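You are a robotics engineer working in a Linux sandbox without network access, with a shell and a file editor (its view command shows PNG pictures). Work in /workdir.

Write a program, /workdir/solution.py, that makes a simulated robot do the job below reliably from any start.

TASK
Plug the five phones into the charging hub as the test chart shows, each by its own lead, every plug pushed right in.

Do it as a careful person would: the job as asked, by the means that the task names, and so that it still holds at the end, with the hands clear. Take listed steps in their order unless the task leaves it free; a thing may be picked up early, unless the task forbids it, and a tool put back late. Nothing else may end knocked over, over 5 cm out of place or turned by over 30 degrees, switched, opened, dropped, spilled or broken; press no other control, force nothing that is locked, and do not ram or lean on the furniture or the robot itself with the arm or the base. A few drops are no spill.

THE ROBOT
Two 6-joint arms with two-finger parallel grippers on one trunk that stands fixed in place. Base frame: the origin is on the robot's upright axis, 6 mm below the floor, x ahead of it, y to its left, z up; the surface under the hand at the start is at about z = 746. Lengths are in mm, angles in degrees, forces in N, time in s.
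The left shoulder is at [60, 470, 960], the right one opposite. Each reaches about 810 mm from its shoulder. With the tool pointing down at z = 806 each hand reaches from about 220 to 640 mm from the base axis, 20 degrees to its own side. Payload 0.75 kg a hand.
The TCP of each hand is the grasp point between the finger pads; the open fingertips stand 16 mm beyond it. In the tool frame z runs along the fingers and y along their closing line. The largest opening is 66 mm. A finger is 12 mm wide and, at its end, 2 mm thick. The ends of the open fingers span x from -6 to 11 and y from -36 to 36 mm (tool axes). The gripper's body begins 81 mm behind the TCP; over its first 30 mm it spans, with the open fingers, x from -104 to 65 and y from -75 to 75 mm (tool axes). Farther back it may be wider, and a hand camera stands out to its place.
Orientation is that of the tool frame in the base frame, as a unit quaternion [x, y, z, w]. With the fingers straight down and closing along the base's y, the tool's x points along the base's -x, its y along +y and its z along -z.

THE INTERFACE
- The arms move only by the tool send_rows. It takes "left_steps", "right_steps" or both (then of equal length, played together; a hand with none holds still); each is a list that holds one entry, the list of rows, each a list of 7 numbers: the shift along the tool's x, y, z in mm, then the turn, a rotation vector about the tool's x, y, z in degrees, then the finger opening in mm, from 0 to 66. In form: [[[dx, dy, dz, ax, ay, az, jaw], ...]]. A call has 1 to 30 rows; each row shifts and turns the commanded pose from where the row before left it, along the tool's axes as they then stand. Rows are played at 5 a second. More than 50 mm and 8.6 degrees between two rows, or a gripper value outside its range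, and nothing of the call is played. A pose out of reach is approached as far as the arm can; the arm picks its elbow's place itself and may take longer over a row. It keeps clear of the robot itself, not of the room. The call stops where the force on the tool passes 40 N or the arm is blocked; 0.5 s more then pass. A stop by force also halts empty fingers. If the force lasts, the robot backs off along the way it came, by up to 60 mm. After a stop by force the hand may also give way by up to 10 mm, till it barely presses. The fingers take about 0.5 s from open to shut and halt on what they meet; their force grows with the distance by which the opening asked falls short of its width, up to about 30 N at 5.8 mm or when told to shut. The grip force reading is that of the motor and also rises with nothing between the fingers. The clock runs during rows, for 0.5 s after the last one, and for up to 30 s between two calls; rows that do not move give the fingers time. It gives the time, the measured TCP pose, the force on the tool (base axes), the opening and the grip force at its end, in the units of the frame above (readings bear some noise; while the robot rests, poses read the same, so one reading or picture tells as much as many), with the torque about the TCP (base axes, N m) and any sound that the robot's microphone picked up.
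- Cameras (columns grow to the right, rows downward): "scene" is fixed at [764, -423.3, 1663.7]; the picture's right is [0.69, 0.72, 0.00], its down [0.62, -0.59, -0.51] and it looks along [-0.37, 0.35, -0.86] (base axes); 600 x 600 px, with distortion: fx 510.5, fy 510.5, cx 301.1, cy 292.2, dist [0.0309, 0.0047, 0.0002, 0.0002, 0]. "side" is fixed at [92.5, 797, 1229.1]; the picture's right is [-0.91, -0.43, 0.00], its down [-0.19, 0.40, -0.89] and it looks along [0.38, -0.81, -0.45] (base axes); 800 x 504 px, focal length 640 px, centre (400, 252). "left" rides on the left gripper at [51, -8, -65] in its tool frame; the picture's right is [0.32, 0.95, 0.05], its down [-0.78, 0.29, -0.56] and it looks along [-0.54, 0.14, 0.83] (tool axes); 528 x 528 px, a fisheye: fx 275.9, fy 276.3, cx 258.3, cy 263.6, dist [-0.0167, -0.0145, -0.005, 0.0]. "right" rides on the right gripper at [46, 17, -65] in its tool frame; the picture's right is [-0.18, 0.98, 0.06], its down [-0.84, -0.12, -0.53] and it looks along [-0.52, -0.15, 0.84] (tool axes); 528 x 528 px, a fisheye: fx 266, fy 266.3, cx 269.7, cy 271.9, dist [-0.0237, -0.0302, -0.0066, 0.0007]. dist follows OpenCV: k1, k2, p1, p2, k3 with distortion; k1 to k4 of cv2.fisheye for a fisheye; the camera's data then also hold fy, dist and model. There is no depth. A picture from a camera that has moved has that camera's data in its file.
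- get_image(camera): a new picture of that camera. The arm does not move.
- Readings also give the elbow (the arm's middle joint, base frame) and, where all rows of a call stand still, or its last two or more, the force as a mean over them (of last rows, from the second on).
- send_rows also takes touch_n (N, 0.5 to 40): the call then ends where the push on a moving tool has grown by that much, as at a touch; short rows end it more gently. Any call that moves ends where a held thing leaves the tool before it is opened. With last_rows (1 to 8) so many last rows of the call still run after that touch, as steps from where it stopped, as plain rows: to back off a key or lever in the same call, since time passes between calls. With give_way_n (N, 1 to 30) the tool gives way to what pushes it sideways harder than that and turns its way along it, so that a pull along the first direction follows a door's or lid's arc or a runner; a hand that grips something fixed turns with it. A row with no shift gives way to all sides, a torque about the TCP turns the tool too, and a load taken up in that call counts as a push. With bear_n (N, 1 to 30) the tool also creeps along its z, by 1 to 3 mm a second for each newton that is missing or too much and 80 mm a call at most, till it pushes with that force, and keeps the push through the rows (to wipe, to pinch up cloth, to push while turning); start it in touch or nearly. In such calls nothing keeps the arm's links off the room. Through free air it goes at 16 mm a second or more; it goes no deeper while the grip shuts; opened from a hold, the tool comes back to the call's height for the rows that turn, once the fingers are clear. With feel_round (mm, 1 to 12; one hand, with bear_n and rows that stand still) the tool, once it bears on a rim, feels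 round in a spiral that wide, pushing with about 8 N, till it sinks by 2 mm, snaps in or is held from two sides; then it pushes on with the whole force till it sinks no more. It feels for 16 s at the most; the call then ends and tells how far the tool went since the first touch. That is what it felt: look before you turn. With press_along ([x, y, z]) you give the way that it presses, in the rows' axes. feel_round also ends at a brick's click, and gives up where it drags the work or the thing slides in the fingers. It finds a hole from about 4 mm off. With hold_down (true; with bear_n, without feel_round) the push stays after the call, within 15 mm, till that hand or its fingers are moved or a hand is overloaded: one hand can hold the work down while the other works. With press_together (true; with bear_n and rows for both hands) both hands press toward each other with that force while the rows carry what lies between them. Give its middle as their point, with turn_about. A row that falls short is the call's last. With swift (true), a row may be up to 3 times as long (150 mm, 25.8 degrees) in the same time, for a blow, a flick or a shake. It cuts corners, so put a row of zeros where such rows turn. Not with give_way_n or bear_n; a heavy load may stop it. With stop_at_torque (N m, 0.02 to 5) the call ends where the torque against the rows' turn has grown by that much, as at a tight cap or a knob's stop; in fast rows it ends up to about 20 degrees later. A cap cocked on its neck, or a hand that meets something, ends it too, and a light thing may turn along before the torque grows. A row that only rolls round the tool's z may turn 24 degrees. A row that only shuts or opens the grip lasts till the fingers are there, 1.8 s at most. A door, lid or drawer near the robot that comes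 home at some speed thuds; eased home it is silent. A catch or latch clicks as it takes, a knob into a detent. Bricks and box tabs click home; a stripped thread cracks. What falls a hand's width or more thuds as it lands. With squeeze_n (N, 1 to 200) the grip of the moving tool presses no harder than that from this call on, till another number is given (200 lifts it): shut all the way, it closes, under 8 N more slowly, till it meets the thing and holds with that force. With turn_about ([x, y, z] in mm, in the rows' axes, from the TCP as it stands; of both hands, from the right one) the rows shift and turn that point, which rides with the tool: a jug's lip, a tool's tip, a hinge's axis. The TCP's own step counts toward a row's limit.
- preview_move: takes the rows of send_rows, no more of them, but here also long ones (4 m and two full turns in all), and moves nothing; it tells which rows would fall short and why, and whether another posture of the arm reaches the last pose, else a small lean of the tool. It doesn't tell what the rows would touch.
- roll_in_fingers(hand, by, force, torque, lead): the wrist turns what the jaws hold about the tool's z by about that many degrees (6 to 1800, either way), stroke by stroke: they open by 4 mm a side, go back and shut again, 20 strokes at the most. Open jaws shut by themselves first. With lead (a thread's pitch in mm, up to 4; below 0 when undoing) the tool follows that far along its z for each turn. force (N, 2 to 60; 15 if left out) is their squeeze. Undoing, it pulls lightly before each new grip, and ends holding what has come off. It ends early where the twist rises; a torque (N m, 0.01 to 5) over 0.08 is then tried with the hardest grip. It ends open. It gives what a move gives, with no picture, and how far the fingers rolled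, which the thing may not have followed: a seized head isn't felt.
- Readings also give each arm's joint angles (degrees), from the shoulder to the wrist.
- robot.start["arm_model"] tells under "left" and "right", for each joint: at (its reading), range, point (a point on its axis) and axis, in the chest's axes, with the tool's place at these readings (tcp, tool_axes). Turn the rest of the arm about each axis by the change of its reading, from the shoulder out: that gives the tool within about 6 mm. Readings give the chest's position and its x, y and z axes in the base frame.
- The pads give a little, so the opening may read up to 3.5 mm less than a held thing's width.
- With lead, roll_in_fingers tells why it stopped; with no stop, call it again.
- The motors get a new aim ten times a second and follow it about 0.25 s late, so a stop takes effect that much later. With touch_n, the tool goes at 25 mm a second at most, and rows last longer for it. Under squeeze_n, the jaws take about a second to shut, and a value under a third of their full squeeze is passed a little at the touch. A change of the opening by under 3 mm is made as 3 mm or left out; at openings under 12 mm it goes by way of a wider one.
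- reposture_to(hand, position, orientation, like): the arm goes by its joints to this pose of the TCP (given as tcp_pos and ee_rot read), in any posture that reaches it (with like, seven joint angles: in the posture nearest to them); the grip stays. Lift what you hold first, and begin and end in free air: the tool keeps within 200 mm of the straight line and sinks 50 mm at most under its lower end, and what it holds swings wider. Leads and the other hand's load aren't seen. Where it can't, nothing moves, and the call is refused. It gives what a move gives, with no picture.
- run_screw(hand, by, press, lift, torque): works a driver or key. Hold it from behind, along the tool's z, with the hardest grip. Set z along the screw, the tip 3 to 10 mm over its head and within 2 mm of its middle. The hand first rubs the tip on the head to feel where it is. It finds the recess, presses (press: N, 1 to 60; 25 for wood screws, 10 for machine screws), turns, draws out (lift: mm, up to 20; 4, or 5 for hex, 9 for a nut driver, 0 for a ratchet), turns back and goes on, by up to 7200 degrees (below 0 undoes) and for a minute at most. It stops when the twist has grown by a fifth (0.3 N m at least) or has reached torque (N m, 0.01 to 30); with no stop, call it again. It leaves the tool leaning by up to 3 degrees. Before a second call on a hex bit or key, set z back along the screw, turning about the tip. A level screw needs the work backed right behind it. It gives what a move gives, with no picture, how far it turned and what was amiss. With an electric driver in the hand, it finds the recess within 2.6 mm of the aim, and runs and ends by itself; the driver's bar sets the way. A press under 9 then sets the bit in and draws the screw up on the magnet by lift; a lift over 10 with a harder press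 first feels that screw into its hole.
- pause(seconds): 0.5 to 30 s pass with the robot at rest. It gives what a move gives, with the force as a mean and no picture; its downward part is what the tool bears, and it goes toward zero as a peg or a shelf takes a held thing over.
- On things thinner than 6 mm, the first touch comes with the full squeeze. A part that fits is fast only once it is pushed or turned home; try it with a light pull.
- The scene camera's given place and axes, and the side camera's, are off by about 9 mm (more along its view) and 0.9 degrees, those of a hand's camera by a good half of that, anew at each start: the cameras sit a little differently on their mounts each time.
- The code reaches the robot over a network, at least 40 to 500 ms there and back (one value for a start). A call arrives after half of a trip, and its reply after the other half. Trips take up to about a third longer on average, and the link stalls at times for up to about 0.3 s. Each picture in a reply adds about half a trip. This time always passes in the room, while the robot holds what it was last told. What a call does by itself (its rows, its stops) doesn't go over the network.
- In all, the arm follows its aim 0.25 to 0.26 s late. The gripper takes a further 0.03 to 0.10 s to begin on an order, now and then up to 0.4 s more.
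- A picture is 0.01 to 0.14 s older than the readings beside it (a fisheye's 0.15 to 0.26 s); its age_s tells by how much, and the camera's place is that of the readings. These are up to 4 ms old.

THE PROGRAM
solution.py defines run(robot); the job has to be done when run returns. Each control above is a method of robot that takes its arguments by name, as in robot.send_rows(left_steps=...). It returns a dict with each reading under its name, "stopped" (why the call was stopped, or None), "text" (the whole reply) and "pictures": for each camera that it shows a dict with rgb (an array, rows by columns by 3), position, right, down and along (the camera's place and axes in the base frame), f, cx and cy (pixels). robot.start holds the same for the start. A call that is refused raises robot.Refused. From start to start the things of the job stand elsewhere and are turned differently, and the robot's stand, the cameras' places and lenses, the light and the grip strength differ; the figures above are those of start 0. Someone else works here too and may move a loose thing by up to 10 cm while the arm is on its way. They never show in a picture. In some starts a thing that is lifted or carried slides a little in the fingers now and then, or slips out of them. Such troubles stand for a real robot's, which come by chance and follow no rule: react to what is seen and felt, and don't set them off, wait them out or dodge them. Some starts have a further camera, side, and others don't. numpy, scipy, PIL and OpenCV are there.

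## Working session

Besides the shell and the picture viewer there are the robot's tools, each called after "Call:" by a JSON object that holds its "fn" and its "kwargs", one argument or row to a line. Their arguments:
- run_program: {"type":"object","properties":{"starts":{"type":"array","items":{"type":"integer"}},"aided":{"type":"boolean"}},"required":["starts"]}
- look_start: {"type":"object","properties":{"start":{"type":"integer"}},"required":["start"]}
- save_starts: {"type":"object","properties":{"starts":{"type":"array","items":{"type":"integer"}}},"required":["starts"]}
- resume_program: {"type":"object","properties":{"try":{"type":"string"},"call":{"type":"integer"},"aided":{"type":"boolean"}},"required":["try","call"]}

Start 0 reads:
time_s: 0.0
left_tcp_pos: [312.0, 168.2, 1084.0]
left_ee_rot: [0.001, 1.0, 0.009, -0.008]
left_wrist_force: [0.6, 0.2, -0.1]
left_torque: [0.02, 0.0, 0.02]
left_width: 66.1
left_finger_force: 0.3
left_joint angles: [50.1, 7.8, 0.0, 75.6, 0.1, 97.9, 50.0]
left_elbow: [123.9, 393.0, 1249.1]
right_tcp_pos: [319.4, -150.9, 1041.2]
right_ee_rot: [-0.002, 1.0, -0.01, -0.007]
right_wrist_force: [0.0, 0.6, -0.5]
right_torque: [0.01, 0.04, 0.02]
right_width: 66.1
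right_finger_force: 0.2
right_joint angles: [50.9, 11.0, 0.0, 79.4, 0.0, 90.9, 50.7]
right_elbow: [132.9, -380.1, 1243.1]
chest position: [-0.1, 0.0, 960.0]
chest axes: [[1.0, 0.0001, 0.0], [-0.0001, 1.0, 0.0], [0.0, 0.0, 1.0]]
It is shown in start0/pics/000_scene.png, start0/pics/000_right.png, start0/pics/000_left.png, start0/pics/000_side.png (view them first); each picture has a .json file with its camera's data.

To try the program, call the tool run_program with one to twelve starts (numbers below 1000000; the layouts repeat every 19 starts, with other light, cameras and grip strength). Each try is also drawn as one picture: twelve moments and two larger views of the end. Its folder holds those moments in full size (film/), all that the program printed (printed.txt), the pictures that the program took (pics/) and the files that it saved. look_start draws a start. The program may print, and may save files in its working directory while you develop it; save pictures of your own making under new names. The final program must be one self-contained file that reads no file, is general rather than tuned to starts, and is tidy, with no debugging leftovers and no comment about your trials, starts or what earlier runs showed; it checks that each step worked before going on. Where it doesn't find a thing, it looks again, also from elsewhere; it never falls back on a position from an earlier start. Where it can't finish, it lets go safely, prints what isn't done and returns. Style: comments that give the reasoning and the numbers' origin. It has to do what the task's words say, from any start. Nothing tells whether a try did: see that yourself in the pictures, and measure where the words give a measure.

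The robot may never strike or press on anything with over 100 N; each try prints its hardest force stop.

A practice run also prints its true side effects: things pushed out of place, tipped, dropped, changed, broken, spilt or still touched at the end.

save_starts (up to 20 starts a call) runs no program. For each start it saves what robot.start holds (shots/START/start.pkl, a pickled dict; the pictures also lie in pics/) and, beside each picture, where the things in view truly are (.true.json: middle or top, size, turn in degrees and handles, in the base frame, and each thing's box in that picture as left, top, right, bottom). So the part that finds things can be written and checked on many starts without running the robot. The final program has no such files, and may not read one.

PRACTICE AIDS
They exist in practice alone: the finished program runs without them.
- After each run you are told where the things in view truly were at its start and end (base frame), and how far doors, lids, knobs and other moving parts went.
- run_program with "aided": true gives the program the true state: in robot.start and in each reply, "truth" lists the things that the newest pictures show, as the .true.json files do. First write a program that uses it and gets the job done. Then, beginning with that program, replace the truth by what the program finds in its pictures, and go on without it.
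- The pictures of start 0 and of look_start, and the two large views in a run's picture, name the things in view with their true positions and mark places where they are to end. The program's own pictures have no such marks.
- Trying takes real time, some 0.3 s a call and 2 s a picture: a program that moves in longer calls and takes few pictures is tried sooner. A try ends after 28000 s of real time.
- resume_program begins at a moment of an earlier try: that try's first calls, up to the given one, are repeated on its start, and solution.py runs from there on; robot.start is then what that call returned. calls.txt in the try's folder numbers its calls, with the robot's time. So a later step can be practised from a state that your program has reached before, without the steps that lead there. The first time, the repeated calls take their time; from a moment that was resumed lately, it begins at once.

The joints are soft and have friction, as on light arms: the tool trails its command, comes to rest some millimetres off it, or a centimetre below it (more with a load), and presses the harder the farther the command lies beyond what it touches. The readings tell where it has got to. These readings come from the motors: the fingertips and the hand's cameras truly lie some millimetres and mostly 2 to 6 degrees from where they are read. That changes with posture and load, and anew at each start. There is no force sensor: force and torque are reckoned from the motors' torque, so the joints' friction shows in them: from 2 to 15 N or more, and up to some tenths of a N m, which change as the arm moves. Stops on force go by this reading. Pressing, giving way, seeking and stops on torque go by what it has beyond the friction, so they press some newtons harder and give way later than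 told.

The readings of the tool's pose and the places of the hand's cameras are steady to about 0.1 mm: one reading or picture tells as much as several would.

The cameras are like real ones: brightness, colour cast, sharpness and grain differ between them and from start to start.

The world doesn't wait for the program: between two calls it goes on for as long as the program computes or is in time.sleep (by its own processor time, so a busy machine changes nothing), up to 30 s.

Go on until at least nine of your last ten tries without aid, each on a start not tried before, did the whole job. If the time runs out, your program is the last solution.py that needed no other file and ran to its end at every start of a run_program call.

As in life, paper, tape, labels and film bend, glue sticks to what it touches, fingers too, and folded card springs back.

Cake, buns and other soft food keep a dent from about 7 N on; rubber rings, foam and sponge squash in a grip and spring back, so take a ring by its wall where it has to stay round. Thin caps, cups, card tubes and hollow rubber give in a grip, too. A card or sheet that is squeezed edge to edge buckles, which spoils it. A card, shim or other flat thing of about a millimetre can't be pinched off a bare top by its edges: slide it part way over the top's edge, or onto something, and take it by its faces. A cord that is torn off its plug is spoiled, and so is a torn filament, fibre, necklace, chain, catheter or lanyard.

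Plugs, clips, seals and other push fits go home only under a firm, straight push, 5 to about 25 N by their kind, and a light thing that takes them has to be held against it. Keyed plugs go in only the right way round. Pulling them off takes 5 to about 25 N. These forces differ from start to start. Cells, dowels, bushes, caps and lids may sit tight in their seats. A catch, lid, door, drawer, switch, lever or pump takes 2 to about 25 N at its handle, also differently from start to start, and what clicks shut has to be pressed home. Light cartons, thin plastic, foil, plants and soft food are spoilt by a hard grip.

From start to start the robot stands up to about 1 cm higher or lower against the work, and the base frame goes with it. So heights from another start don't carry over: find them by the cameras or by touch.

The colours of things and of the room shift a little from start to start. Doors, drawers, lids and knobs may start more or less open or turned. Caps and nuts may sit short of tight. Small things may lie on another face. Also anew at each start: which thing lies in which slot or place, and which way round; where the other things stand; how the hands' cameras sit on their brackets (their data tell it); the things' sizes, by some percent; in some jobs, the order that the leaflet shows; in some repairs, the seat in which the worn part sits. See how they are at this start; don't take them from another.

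```bash
cd /workdir; ls -laR . | head -50; for f in start0/pics/*.json; do echo $f; cat $f; echo; done; nproc; free -g; python3 -c "import cv2, scipy, numpy; print(cv2.__version__, scipy.__version__, numpy.__version__)"; pip list 2>/dev/null
```

```text
.:
total 16
drwxr-xr-x  4 agent agent 4096 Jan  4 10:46 .
drwxr-xr-x 22 root  root  4096 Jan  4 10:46 ..
drwxr-xr-x  2 agent agent 4096 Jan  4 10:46 pics
drwxr-xr-x  3 agent agent 4096 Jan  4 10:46 start0

./pics:
total 8
drwxr-xr-x 2 agent agent 4096 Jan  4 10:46 .
drwxr-xr-x 4 agent agent 4096 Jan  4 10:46 ..

./start0:
total 12
drwxr-xr-x 3 agent agent 4096 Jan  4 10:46 .
drwxr-xr-x 4 agent agent 4096 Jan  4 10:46 ..
drwxr-xr-x 2 agent agent 4096 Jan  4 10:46 pics

./start0/pics:
total 1908
drwxr-xr-x 2 agent agent   4096 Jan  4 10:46 .
drwxr-xr-x 3 agent agent   4096 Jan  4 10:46 ..
-rw-r--r-- 1 agent agent    271 Jan  1  1970 000_left.json
-rw-r--r-- 1 agent agent 343110 Jan  1  1970 000_left.png
-rw-r--r-- 1 agent agent    277 Jan  1  1970 000_right.json
-rw-r--r-- 1 agent agent 345158 Jan  1  1970 000_right.png
-rw-r--r-- 1 agent agent    270 Jan  1  1970 000_scene.json
-rw-r--r-- 1 agent agent 563914 Jan  1  1970 000_scene.png
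-rw-r--r-- 1 agent agent    195 Jan  1  1970 000_side.json
-rw-r--r-- 1 agent agent 668287 Jan  1  1970 000_side.png
start0/pics/000_left.json
{"position": [263.5, 157.7, 1148.4], "right": [-0.3175, 0.9478, -0.0289], "down": [0.7871, 0.2805, 0.5493], "along": [0.5287, 0.1517, -0.8352], "f": 275.9, "cx": 258.3, "cy": 263.6, "fy": 276.3, "dist": [-0.0167, -0.0145, -0.005, 0.0], "model": "fisheye", "age_s": 0.192}
start0/pics/000_right.json
{"position": [273.5, -132.2, 1106.2], "right": [0.1711, 0.9816, -0.0855], "down": [0.8465, -0.1021, 0.5225], "along": [0.5042, -0.1617, -0.8484], "f": 266.0, "cx": 269.7, "cy": 271.9, "fy": 266.3, "dist": [-0.0237, -0.0302, -0.0066, 0.0007], "model": "fisheye", "age_s": 0.188}
start0/pics/000_scene.json
{"position": [764.0, -423.3, 1663.7], "right": [0.692, 0.7219, 0.0], "down": [0.62, -0.5944, -0.5121], "along": [-0.3697, 0.3544, -0.8589], "f": 510.5, "cx": 301.1, "cy": 292.2, "fy": 510.5, "dist": [0.0309, 0.0047, 0.0002, 0.0002, 0], "model": "radial", "age_s": 0.083}
start0/pics/000_side.json
{"position": [92.5, 797.0, 1229.1], "right": [-0.905, -0.4253, 0.0], "down": [-0.1901, 0.4045, -0.8946], "along": [0.3805, -0.8096, -0.4469], "f": 640.5, "cx": 400.0, "cy": 252.0, "age_s": 0.055}
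2
               total        used        free      shared  buff/cache   available
Mem:               3           0           3           0           0           3
Swap:              0           0           0
4.12.0 1.16.1 2.3.5
```

View /workdir/start0/pics/000_scene.png

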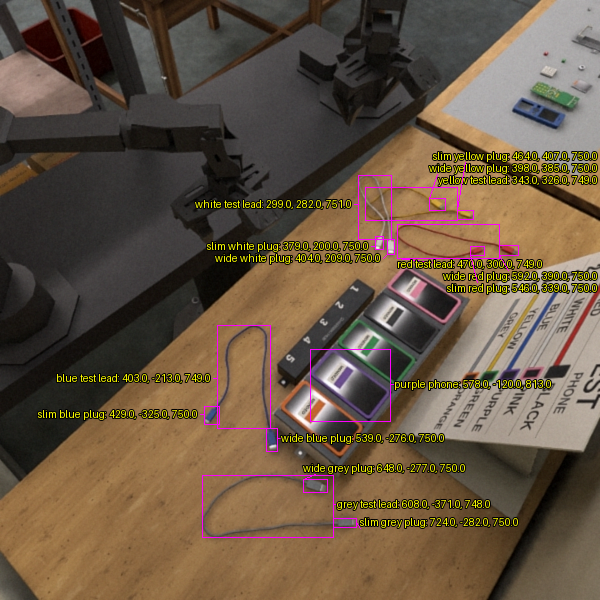

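View /workdir/start0/pics/000_right.png

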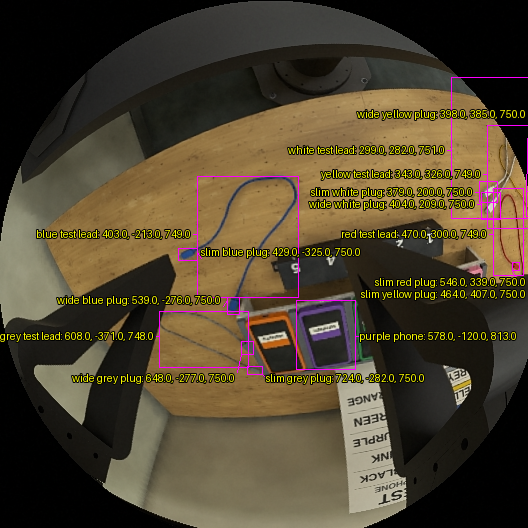

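View /workdir/start0/pics/000_left.png

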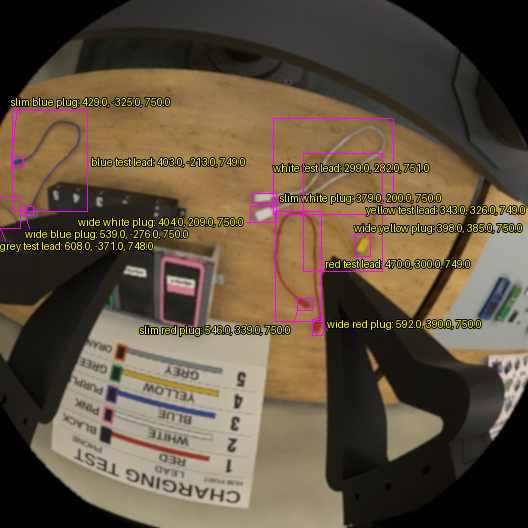

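View /workdir/start0/pics/000_side.png

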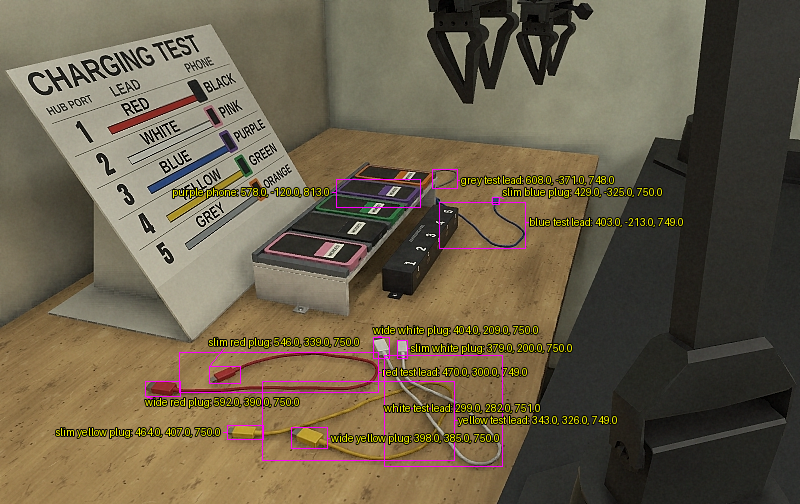

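Call:
{"fn": "save_starts", "kwargs": {
  "starts": [0,1,2,3,4,5,6,7,8,9,10,11,12,13,14,15,16,17,18,19]
}}

```text
shots/0: start.pkl, pics/000_scene.true.json, pics/000_right.true.json, pics/000_left.true.json, pics/000_side.true.json
shots/1: start.pkl, pics/000_scene.true.json, pics/000_right.true.json, pics/000_left.true.json, pics/000_side.true.json
shots/2: start.pkl, pics/000_scene.true.json, pics/000_right.true.json, pics/000_left.true.json, pics/000_side.true.json
shots/3: start.pkl, pics/000_scene.true.json, pics/000_right.true.json, pics/000_left.true.json, pics/000_side.true.json
shots/4: start.pkl, pics/000_scene.true.json, pics/000_right.true.json, pics/000_left.true.json, pics/000_side.true.json
shots/5: start.pkl, pics/000_scene.true.json, pics/000_right.true.json, pics/000_left.true.json, pics/000_side.true.json
shots/6: start.pkl, pics/000_scene.true.json, pics/000_right.true.json, pics/000_left.true.json, pics/000_side.true.json
shots/7: start.pkl, pics/000_scene.true.json, pics/000_right.true.json, pics/000_left.true.json, pics/000_side.true.json
shots/8: start.pkl, pics/000_scene.true.json, pics/000_right.true.json, pics/000_left.true.json, pics/000_side.true.json
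shots/9: start.pkl, pics/000_scene.true.json, pics/000_right.true.json, pics/000_left.true.json, pics/000_side.true.json
shots/10: start.pkl, pics/000_scene.true.json, pics/000_right.true.json, pics/000_left.true.json, pics/000_side.true.json
shots/11: start.pkl, pics/000_scene.true.json, pics/000_right.true.json, pics/000_left.true.json, pics/000_side.true.json
shots/12: start.pkl, pics/000_scene.true.json, pics/000_right.true.json, pics/000_left.true.json, pics/000_side.true.json
shots/13: start.pkl, pics/000_scene.true.json, pics/000_right.true.json, pics/000_left.true.json, pics/000_side.true.json
shots/14: start.pkl, pics/000_scene.true.json, pics/000_right.true.json, pics/000_left.true.json, pics/000_side.true.json
shots/15: start.pkl, pics/000_scene.true.json, pics/000_right.true.json, pics/000_left.true.json, pics/000_side.true.json
shots/16: start.pkl, pics/000_scene.true.json, pics/000_right.true.json, pics/000_left.true.json, pics/000_side.true.json
shots/17: start.pkl, pics/000_scene.true.json, pics/000_right.true.json, pics/000_left.true.json, pics/000_side.true.json
shots/18: start.pkl, pics/000_scene.true.json, pics/000_right.true.json, pics/000_left.true.json, pics/000_side.true.json
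shots/19: start.pkl, pics/000_scene.true.json, pics/000_right.true.json, pics/000_left.true.json, pics/000_side.true.json
```

```bash
cd /workdir; ls -R shots/0; for f in shots/0/pics/*.true.json; do echo $f; cat $f; echo; done; python3 -c "
import pickle
d=pickle.load(open('shots/0/start.pkl','rb'))
for k,v in d.items():
    if k=='pictures':
        for c,p in v.items(): print(c,{a:(b.shape if hasattr(b,'shape') else b) for a,b in p.items()})
    else: print(k,repr(v))
"
```

```text
shots/0:
pics
start.pkl

shots/0/pics:
000_left.json
000_left.png
000_left.true.json
000_right.json
000_right.png
000_right.true.json
000_scene.json
000_scene.png
000_scene.true.json
000_side.json
000_side.png
000_side.true.json
shots/0/pics/000_left.true.json
{"time_s": 0.0, "things": [{"name": "red test lead", "centre": [470.0, 300.0, 749.0], "corners": [[573.0, 385.0, 750.0], [573.0, 385.0, 750.0], [384.0, 273.0, 749.0], [403.0, 243.0, 750.0]], "top_z": 751.0, "box": [275, 211, 321, 321]}, {"name": "wide red plug", "centre": [592.0, 390.0, 750.0], "size": [15.0, 8.0, 41.0], "yaw": -76.0, "tilt": 90, "foot_top_z": [746.0, 754.0], "box": [312, 319, 323, 335]}, {"name": "slim red plug", "centre": [546.0, 339.0, 750.0], "size": [12.0, 7.0, 37.0], "yaw": -24.0, "tilt": 90, "foot_top_z": [746.0, 753.0], "box": [297, 298, 312, 310]}, {"name": "white test lead", "centre": [299.0, 282.0, 751.0], "corners": [[391.0, 224.0, 750.0], [233.0, 344.0, 749.0], [213.0, 317.0, 748.0], [371.0, 216.0, 750.0]], "top_z": 752.0, "box": [273, 118, 393, 214]}, {"name": "wide white plug", "centre": [404.0, 209.0, 750.0], "size": [15.0, 8.0, 41.0], "yaw": -137.0, "tilt": 90, "foot_top_z": [746.0, 754.0], "box": [250, 206, 276, 222]}, {"name": "slim white plug", "centre": [379.0, 200.0, 750.0], "size": [12.0, 7.0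, 37.0], "yaw": -152.0, "tilt": 89, "foot_top_z": [746.0, 753.0], "box": [251, 193, 276, 202]}, {"name": "blue test lead", "centre": [403.0, -213.0, 749.0], "corners": [[522.0, -266.0, 750.0], [359.0, -139.0, 748.0], [335.0, -193.0, 748.0], [424.0, -307.0, 750.0]], "top_z": 751.0, "box": [12, 110, 87, 211]}, {"name": "wide blue plug", "centre": [539.0, -276.0, 750.0], "size": [15.0, 8.0, 41.0], "yaw": -122.0, "tilt": 90, "foot_top_z": [746.0, 754.0], "box": [25, 206, 33, 215]}, {"name": "slim blue plug", "centre": [429.0, -325.0, 750.0], "size": [12.0, 7.0, 37.0], "yaw": -165.0, "tilt": 90, "foot_top_z": [746.0, 753.0], "box": [11, 156, 23, 167]}, {"name": "yellow test lead", "centre": [343.0, 326.0, 749.0], "corners": [[446.0, 401.0, 750.0], [446.0, 401.0, 750.0], [285.0, 269.0, 748.0], [313.0, 243.0, 748.0]], "top_z": 751.0, "box": [303, 153, 382, 271]}, {"name": "wide yellow plug", "centre": [398.0, 385.0, 750.0], "size": [15.0, 8.0, 41.0], "yaw": -91.0, "tilt": 90, "foot_top_z": [746.0, 754.0], "box": [354, 234, 370, 256]}, {"name": "slim yellow plug", "centre": [464.0, 407.0, 750.0], "size": [12.0, 7.0, 37.0], "yaw": -70.0, "tilt": 90, "foot_top_z": [746.0, 753.0]}, {"name": "grey test lead", "centre": [608.0, -371.0, 748.0], "corners": [[712.0, -296.0, 750.0], [631.0, -286.0, 750.0], [547.0, -411.0, 748.0], [578.0, -453.0, 748.0]], "top_z": 751.0, "box": [-10, 197, 20, 228]}, {"name": "wide grey plug", "centre": [648.0, -277.0, 750.0], "size": [15.0, 8.0, 41.0], "yaw": -62.0, "tilt": 90, "foot_top_z": [746.0, 754.0]}, {"name": "slim grey plug", "centre": [724.0, -282.0, 750.0], "size": [12.0, 7.0, 37.0], "yaw": -41.0, "tilt": 90, "foot_top_z": [746.0, 753.0]}, {"name": "purple phone", "centre": [578.0, -120.0, 813.0], "size": [67.0, 135.0, 13.0], "yaw": -84.0, "tilt":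 0, "foot_top_z": [806.0, 819.0]}]}
shots/0/pics/000_right.true.json
{"time_s": 0.0, "things": [{"name": "red test lead", "centre": [470.0, 300.0, 749.0], "corners": [[573.0, 385.0, 750.0], [573.0, 385.0, 750.0], [384.0, 273.0, 749.0], [403.0, 243.0, 750.0]], "top_z": 751.0, "box": [493, 188, 523, 275]}, {"name": "wide red plug", "centre": [592.0, 390.0, 750.0], "size": [15.0, 8.0, 41.0], "yaw": -76.0, "tilt": 90, "foot_top_z": [746.0, 754.0]}, {"name": "slim red plug", "centre": [546.0, 339.0, 750.0], "size": [12.0, 7.0, 37.0], "yaw": -24.0, "tilt": 90, "foot_top_z": [746.0, 753.0], "box": [512, 262, 519, 270]}, {"name": "white test lead", "centre": [299.0, 282.0, 751.0], "corners": [[391.0, 224.0, 750.0], [233.0, 344.0, 749.0], [213.0, 317.0, 748.0], [371.0, 216.0, 750.0]], "top_z": 752.0, "box": [451, 77, 539, 218]}, {"name": "wide white plug", "centre": [404.0, 209.0, 750.0], "size": [15.0, 8.0, 41.0], "yaw": -137.0, "tilt": 90, "foot_top_z": [746.0, 754.0], "box": [481, 192, 500, 219]}, {"name": "slim white plug", "centre": [379.0, 200.0, 750.0], "size": [12.0, 7.0, 37.0], "yaw": -152.0, "tilt": 89, "foot_top_z": [746.0, 753.0], "box": [479, 181, 497, 202]}, {"name": "blue test lead", "centre": [403.0, -213.0, 749.0], "corners": [[522.0, -266.0, 750.0], [359.0, -139.0, 748.0], [335.0, -193.0, 748.0], [424.0, -307.0, 750.0]], "top_z": 751.0, "box": [197, 176, 298, 297]}, {"name": "wide blue plug", "centre": [539.0, -276.0, 750.0], "size": [15.0, 8.0, 41.0], "yaw": -122.0, "tilt": 90, "foot_top_z": [746.0, 754.0], "box": [227, 297, 239, 314]}, {"name": "slim blue plug", "centre": [429.0, -325.0, 750.0], "size": [12.0, 7.0, 37.0], "yaw": -165.0, "tilt": 90, "foot_top_z": [746.0, 753.0], "box": [178, 248, 197, 260]}, {"name": "yellow test lead", "centre": [343.0, 326.0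, 749.0], "corners": [[446.0, 401.0, 750.0], [446.0, 401.0, 750.0], [285.0, 269.0, 748.0], [313.0, 243.0, 748.0]], "top_z": 751.0, "box": [487, 125, 541, 228]}, {"name": "wide yellow plug", "centre": [398.0, 385.0, 750.0], "size": [15.0, 8.0, 41.0], "yaw": -91.0, "tilt": 90, "foot_top_z": [746.0, 754.0], "box": [526, 191, 537, 216]}, {"name": "slim yellow plug", "centre": [464.0, 407.0, 750.0], "size": [12.0, 7.0, 37.0], "yaw": -70.0, "tilt": 90, "foot_top_z": [746.0, 753.0], "box": [531, 223, 536, 239]}, {"name": "grey test lead", "centre": [608.0, -371.0, 748.0], "corners": [[712.0, -296.0, 750.0], [631.0, -286.0, 750.0], [547.0, -411.0, 748.0], [578.0, -453.0, 748.0]], "top_z": 751.0, "box": [159, 311, 248, 367]}, {"name": "wide grey plug", "centre": [648.0, -277.0, 750.0], "size": [15.0, 8.0, 41.0], "yaw": -62.0, "tilt": 90, "foot_top_z": [746.0, 754.0], "box": [241, 341, 253, 354]}, {"name": "slim grey plug", "centre": [724.0, -282.0, 750.0], "size": [12.0, 7.0, 37.0], "yaw": -41.0, "tilt": 90, "foot_top_z": [746.0, 753.0], "box": [247, 366, 262, 374]}, {"name": "purple phone", "centre": [578.0, -120.0, 813.0], "size": [67.0, 135.0, 13.0], "yaw": -84.0, "tilt": 0, "foot_top_z": [806.0, 819.0], "box": [296, 300, 355, 369]}]}
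shots/0/pics/000_scene.true.json
{"time_s": 0.0, "things": [{"name": "red test lead", "centre": [470.0, 300.0, 749.0], "corners": [[573.0, 385.0, 750.0], [573.0, 385.0, 750.0], [384.0, 273.0, 749.0], [403.0, 243.0, 750.0]], "top_z": 751.0, "box": [397, 224, 499, 258]}, {"name": "wide red plug", "centre": [592.0, 390.0, 750.0], "size": [15.0, 8.0, 41.0], "yaw": -76.0, "tilt": 90, "foot_top_z": [746.0, 754.0], "box": [499, 245, 518, 255]}, {"name": "slim red plug", "centre": [546.0, 339.0, 750.0], "size": [12.0, 7.0, 37.0], "yaw": -24.0, "tilt": 90, "foot_top_z": [746.0, 753.0], "box": [470, 246, 484, 255]}, {"name": "white test lead", "centre": [299.0, 282.0, 751.0], "corners": [[391.0, 224.0, 750.0], [233.0, 344.0, 749.0], [213.0, 317.0, 748.0], [371.0, 216.0, 750.0]], "top_z": 752.0, "box": [358, 175, 391, 239]}, {"name": "wide white plug", "centre": [404.0, 209.0, 750.0], "size": [15.0, 8.0, 41.0], "yaw": -137.0, "tilt": 90, "foot_top_z": [746.0, 754.0], "box": [387, 239, 394, 254]}, {"name": "slim white plug", "centre": [379.0, 200.0, 750.0], "size": [12.0, 7.0, 37.0], "yaw": -152.0, "tilt": 89, "foot_top_z": [746.0, 753.0], "box": [375, 236, 383, 249]}, {"name": "blue test lead", "centre": [403.0, -213.0, 749.0], "corners": [[522.0, -266.0, 750.0], [359.0, -139.0, 748.0], [335.0, -193.0, 748.0], [424.0, -307.0, 750.0]], "top_z": 751.0, "box": [217, 325, 270, 428]}, {"name": "wide blue plug", "centre": [539.0, -276.0, 750.0], "size": [15.0, 8.0, 41.0], "yaw": -122.0, "tilt": 90, "foot_top_z": [746.0, 754.0], "box": [266, 428, 277, 451]}, {"name": "slim blue plug", "centre": [429.0, -325.0, 750.0], "size": [12.0, 7.0, 37.0], "yaw": -165.0, "tilt": 90, "foot_top_z": [746.0, 753.0], "box": [204, 406, 219, 424]}, {"name": "yellow test lead", "centre": [343.0, 326.0, 749.0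], "corners": [[446.0, 401.0, 750.0], [446.0, 401.0, 750.0], [285.0, 269.0, 748.0], [313.0, 243.0, 748.0]], "top_z": 751.0, "box": [365, 187, 457, 220]}, {"name": "wide yellow plug", "centre": [398.0, 385.0, 750.0], "size": [15.0, 8.0, 41.0], "yaw": -91.0, "tilt": 90, "foot_top_z": [746.0, 754.0], "box": [429, 198, 445, 210]}, {"name": "slim yellow plug", "centre": [464.0, 407.0, 750.0], "size": [12.0, 7.0, 37.0], "yaw": -70.0, "tilt": 90, "foot_top_z": [746.0, 753.0], "box": [457, 210, 473, 219]}, {"name": "grey test lead", "centre": [608.0, -371.0, 748.0], "corners": [[712.0, -296.0, 750.0], [631.0, -286.0, 750.0], [547.0, -411.0, 748.0], [578.0, -453.0, 748.0]], "top_z": 751.0, "box": [202, 475, 333, 537]}, {"name": "wide grey plug", "centre": [648.0, -277.0, 750.0], "size": [15.0, 8.0, 41.0], "yaw": -62.0, "tilt": 90, "foot_top_z": [746.0, 754.0], "box": [303, 479, 327, 492]}, {"name": "slim grey plug", "centre": [724.0, -282.0, 750.0], "size": [12.0, 7.0, 37.0], "yaw": -41.0, "tilt": 90, "foot_top_z": [746.0, 753.0], "box": [333, 518, 356, 527]}, {"name": "purple phone", "centre": [578.0, -120.0, 813.0], "size": [67.0, 135.0, 13.0], "yaw": -84.0, "tilt": 0, "foot_top_z": [806.0, 819.0], "box": [310, 349, 390, 421]}]}
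shots/0/pics/000_side.true.json
{"time_s": 0.0, "things": [{"name": "red test lead", "centre": [470.0, 300.0, 749.0], "corners": [[573.0, 385.0, 750.0], [573.0, 385.0, 750.0], [384.0, 273.0, 749.0], [403.0, 243.0, 750.0]], "top_z": 751.0, "box": [179, 352, 378, 392]}, {"name": "wide red plug", "centre": [592.0, 390.0, 750.0], "size": [15.0, 8.0, 41.0], "yaw": -76.0, "tilt": 90, "foot_top_z": [746.0, 754.0], "box": [145, 381, 180, 396]}, {"name": "slim red plug", "centre": [546.0, 339.0, 750.0], "size": [12.0, 7.0, 37.0], "yaw": -24.0, "tilt": 90, "foot_top_z": [746.0, 753.0], "box": [209, 366, 240, 383]}, {"name": "white test lead", "centre": [299.0, 282.0, 751.0], "corners": [[391.0, 224.0, 750.0], [233.0, 344.0, 749.0], [213.0, 317.0, 748.0], [371.0, 216.0, 750.0]], "top_z": 752.0, "box": [384, 355, 502, 466]}, {"name": "wide white plug", "centre": [404.0, 209.0, 750.0], "size": [15.0, 8.0, 41.0], "yaw": -137.0, "tilt": 90, "foot_top_z": [746.0, 754.0], "box": [373, 337, 389, 358]}, {"name": "slim white plug", "centre": [379.0, 200.0, 750.0], "size": [12.0, 7.0, 37.0], "yaw": -152.0, "tilt": 89, "foot_top_z": [746.0, 753.0], "box": [397, 340, 407, 358]}, {"name": "blue test lead", "centre": [403.0, -213.0, 749.0], "corners": [[522.0, -266.0, 750.0], [359.0, -139.0, 748.0], [335.0, -193.0, 748.0], [424.0, -307.0, 750.0]], "top_z": 751.0, "box": [439, 202, 525, 248]}, {"name": "wide blue plug", "centre": [539.0, -276.0, 750.0], "size": [15.0, 8.0, 41.0], "yaw": -122.0, "tilt": 90, "foot_top_z": [746.0, 754.0]}, {"name": "slim blue plug", "centre": [429.0, -325.0, 750.0], "size": [12.0, 7.0, 37.0], "yaw": -165.0, "tilt": 90, "foot_top_z": [746.0, 753.0], "box": [492, 197, 499, 204]}, {"name": "yellow test lead", "centre": [343.0, 326.0, 749.0], "corners": [[446.0, 401.0,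 750.0], [446.0, 401.0, 750.0], [285.0, 269.0, 748.0], [313.0, 243.0, 748.0]], "top_z": 751.0, "box": [262, 381, 454, 460]}, {"name": "wide yellow plug", "centre": [398.0, 385.0, 750.0], "size": [15.0, 8.0, 41.0], "yaw": -91.0, "tilt": 90, "foot_top_z": [746.0, 754.0], "box": [291, 427, 327, 448]}, {"name": "slim yellow plug", "centre": [464.0, 407.0, 750.0], "size": [12.0, 7.0, 37.0], "yaw": -70.0, "tilt": 90, "foot_top_z": [746.0, 753.0], "box": [227, 425, 263, 439]}, {"name": "grey test lead", "centre": [608.0, -371.0, 748.0], "corners": [[712.0, -296.0, 750.0], [631.0, -286.0, 750.0], [547.0, -411.0, 748.0], [578.0, -453.0, 748.0]], "top_z": 751.0, "box": [432, 169, 457, 188]}, {"name": "wide grey plug", "centre": [648.0, -277.0, 750.0], "size": [15.0, 8.0, 41.0], "yaw": -62.0, "tilt": 90, "foot_top_z": [746.0, 754.0]}, {"name": "slim grey plug", "centre": [724.0, -282.0, 750.0], "size": [12.0, 7.0, 37.0], "yaw": -41.0, "tilt": 90, "foot_top_z": [746.0, 753.0]}, {"name": "purple phone", "centre": [578.0, -120.0, 813.0], "size": [67.0, 135.0, 13.0], "yaw": -84.0, "tilt": 0, "foot_top_z": [806.0, 819.0], "box": [336, 179, 420, 207]}]}
stopped None
text 'time_s: 0.0\nleft_tcp_pos: [312.0, 168.2, 1084.0]\nleft_ee_rot: [0.001, 1.0, 0.009, -0.008]\nleft_wrist_force: [0.6, 0.2, -0.1]\nleft_torque: [0.02, 0.0, 0.02]\nleft_width: 66.1\nleft_finger_force: 0.3\nleft_joint angles: [50.1, 7.8, 0.0, 75.6, 0.1, 97.9, 50.0]\nleft_elbow: [123.9, 393.0, 1249.1]\nright_tcp_pos: [319.4, -150.9, 1041.2]\nright_ee_rot: [-0.002, 1.0, -0.01, -0.007]\nright_wrist_force: [0.0, 0.6, -0.5]\nright_torque: [0.01, 0.04, 0.02]\nright_width: 66.1\nright_finger_force: 0.2\nright_joint angles: [50.9, 11.0, 0.0, 79.4, 0.0, 90.9, 50.7]\nright_elbow: [132.9, -380.1, 1243.1]\nchest position: [-0.1, 0.0, 960.0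]\nchest axes: [[1.0, 0.0001, 0.0], [-0.0001, 1.0, 0.0], [0.0, 0.0, 1.0]]'
time_s 0.0
left_tcp_pos [312.0, 168.2, 1084.0]
left_ee_rot [0.001, 1.0, 0.009, -0.008]
left_wrist_force [0.6, 0.2, -0.1]
left_torque [0.02, 0.0, 0.02]
left_width 66.1
left_finger_force 0.3
left_joint angles [50.1, 7.8, 0.0, 75.6, 0.1, 97.9, 50.0]
left_elbow [123.9, 393.0, 1249.1]
right_tcp_pos [319.4, -150.9, 1041.2]
right_ee_rot [-0.002, 1.0, -0.01, -0.007]
right_wrist_force [0.0, 0.6, -0.5]
right_torque [0.01, 0.04, 0.02]
right_width 66.1
right_finger_force 0.2
right_joint angles [50.9, 11.0, 0.0, 79.4, 0.0, 90.9, 50.7]
right_elbow [132.9, -380.1, 1243.1]
chest position [-0.1, 0.0, 960.0]
chest axes [[1.0, 0.0001, 0.0], [-0.0001, 1.0, 0.0], [0.0, 0.0, 1.0]]
scene {'position': (3,), 'right': (3,), 'down': (3,), 'along': (3,), 'f': 510.5, 'cx': 301.1, 'cy': 292.2, 'fy': 510.5, 'dist': (5,), 'model': 'radial', 'age_s': 0.083, 'rgb': (600, 600, 3)}
right {'position': (3,), 'right': (3,), 'down': (3,), 'along': (3,), 'f': 266.0, 'cx': 269.7, 'cy': 271.9, 'fy': 266.3, 'dist': (4,), 'model': 'fisheye', 'age_s': 0.188, 'rgb': (528, 528, 3)}
left {'position': (3,), 'right': (3,), 'down': (3,), 'along': (3,), 'f': 275.9, 'cx': 258.3, 'cy': 263.6, 'fy': 276.3, 'dist': (4,), 'model': 'fisheye', 'age_s': 0.192, 'rgb': (528, 528, 3)}
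side {'position': (3,), 'right': (3,), 'down': (3,), 'along': (3,), 'f': 640.5, 'cx': 400.0, 'cy': 252.0, 'age_s': 0.055, 'rgb': (504, 800, 3)}
arm_model {'left': {'at': [50.11, 7.83, 0.0, 75.56, 0.1, 97.95, 50.0], 'range': [[-175.0, 175.0], [-104.0, 70.0], [0.0, 0.0], [2.0, 178.0], [-175.0, 175.0], [-105.0, 126.0], [-175.0, 175.0]], 'point': [[60.0, 470.0, -48.1], [60.0, 470.0, 0.0], [60.0, 470.0, 0.0], [124.1, 393.4, 289.1], [251.5, 240.9, 312.1], [315.2, 164.7, 323.6], [313.5, 166.5, 218.9]], 'axis': [[0.0, 0.0, -1.0], [0.7673, 0.6413, 0.0], [0.0, 0.0, 0.0], [0.7673, 0.6413, 0.0], [-0.6371, 0.7622, -0.1151], [0.7674, 0.6412, -0.0018], [0.0163, -0.0168, 0.9997]], 'slides': [False, False, False, False, False, False, False], 'tcp': [312.0, 168.1, 123.9], 'tool_axes': [[-0.9999, 0.0012, 0.0156], [0.0015, 0.9999, 0.0168], [-0.0155, 0.0168, -0.9997]]}, 'right': {'at': [50.92, 11.02, 0.0, 79.41, -0.02, 90.91, 50.66], 'range': [[-175.0, 175.0], [-104.0, 70.0], [0.0, 0.0], [2.0, 178.0], [-175.0, 175.0], [-105.0, 126.0], [-175.0, 175.0]], 'point': [[60.0, -470.0, -48.0], [60.0, -470.0, 0.0], [60.0, -470.0, 0.0], [133.0, -380.1, 283.1], [259.1, -224.9, 281.6], [322.1, -147.2, 280.8], [320.6, -149.2, 176.1]], 'axis': [[0.0, 0.0, 1.0], [-0.7763, 0.6304, 0.0], [0.0, 0.0, 0.0], [-0.7763, 0.6304, 0.0], [0.6303, 0.7763, -0.0075], [-0.7763, 0.6304, -0.0004], [-0.0145, -0.0184, -0.9997]], 'slides': [False, False, False, False, False, False, False], 'tcp': [319.3, -150.9, 81.1], 'tool_axes': [[-0.9999, -0.0037, 0.0138], [-0.004, 0.9998, -0.0184], [-0.0137, -0.0184, -0.9997]]}}
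```

```bash
cd /workdir; mkdir -p v tools; cat > tools/mont.py <<'E'
import sys, cv2, numpy as np
def mont(ims, cols, out, scale=1.0, labels=None):
    ims=[cv2.imread(i) if isinstance(i,str) else i for i in ims]
    h=max(i.shape[0] for i in ims); w=max(i.shape[1] for i in ims)
    rows=(len(ims)+cols-1)//cols
    M=np.zeros((rows*h,cols*w,3),np.uint8)
    for k,i in enumerate(ims):
        if i.ndim==2: i=cv2.cvtColor(i,cv2.COLOR_GRAY2BGR)
        M[k//cols*h:k//cols*h+i.shape[0],k%cols*w:k%cols*w+i.shape[1]]=i
    if scale!=1: M=cv2.resize(M,None,fx=scale,fy=scale,interpolation=cv2.INTER_AREA if scale<1 else cv2.INTER_CUBIC)
    if labels:
        for k,l in enumerate(labels):
            cv2.putText(M,str(l),(int(k%cols*w*scale)+4,int(k//cols*h*scale)+16),0,0.5,(0,255,255),1,cv2.LINE_AA)
    cv2.imwrite(out,M)
if __name__=='__main__':
    mont(sys.argv[4:],int(sys.argv[2]),sys.argv[1],float(sys.argv[3]),labels=[a[-28:] for a in sys.argv[4:]])
E
python3 tools/mont.py v/a.png 3 1 shots/{0,1,2,3,4,5}/pics/000_scene.png; python3 tools/mont.py v/b.png 2 1 shots/{0,1,2,3,4,5}/pics/000_side.png
```

```text
(no output)
```

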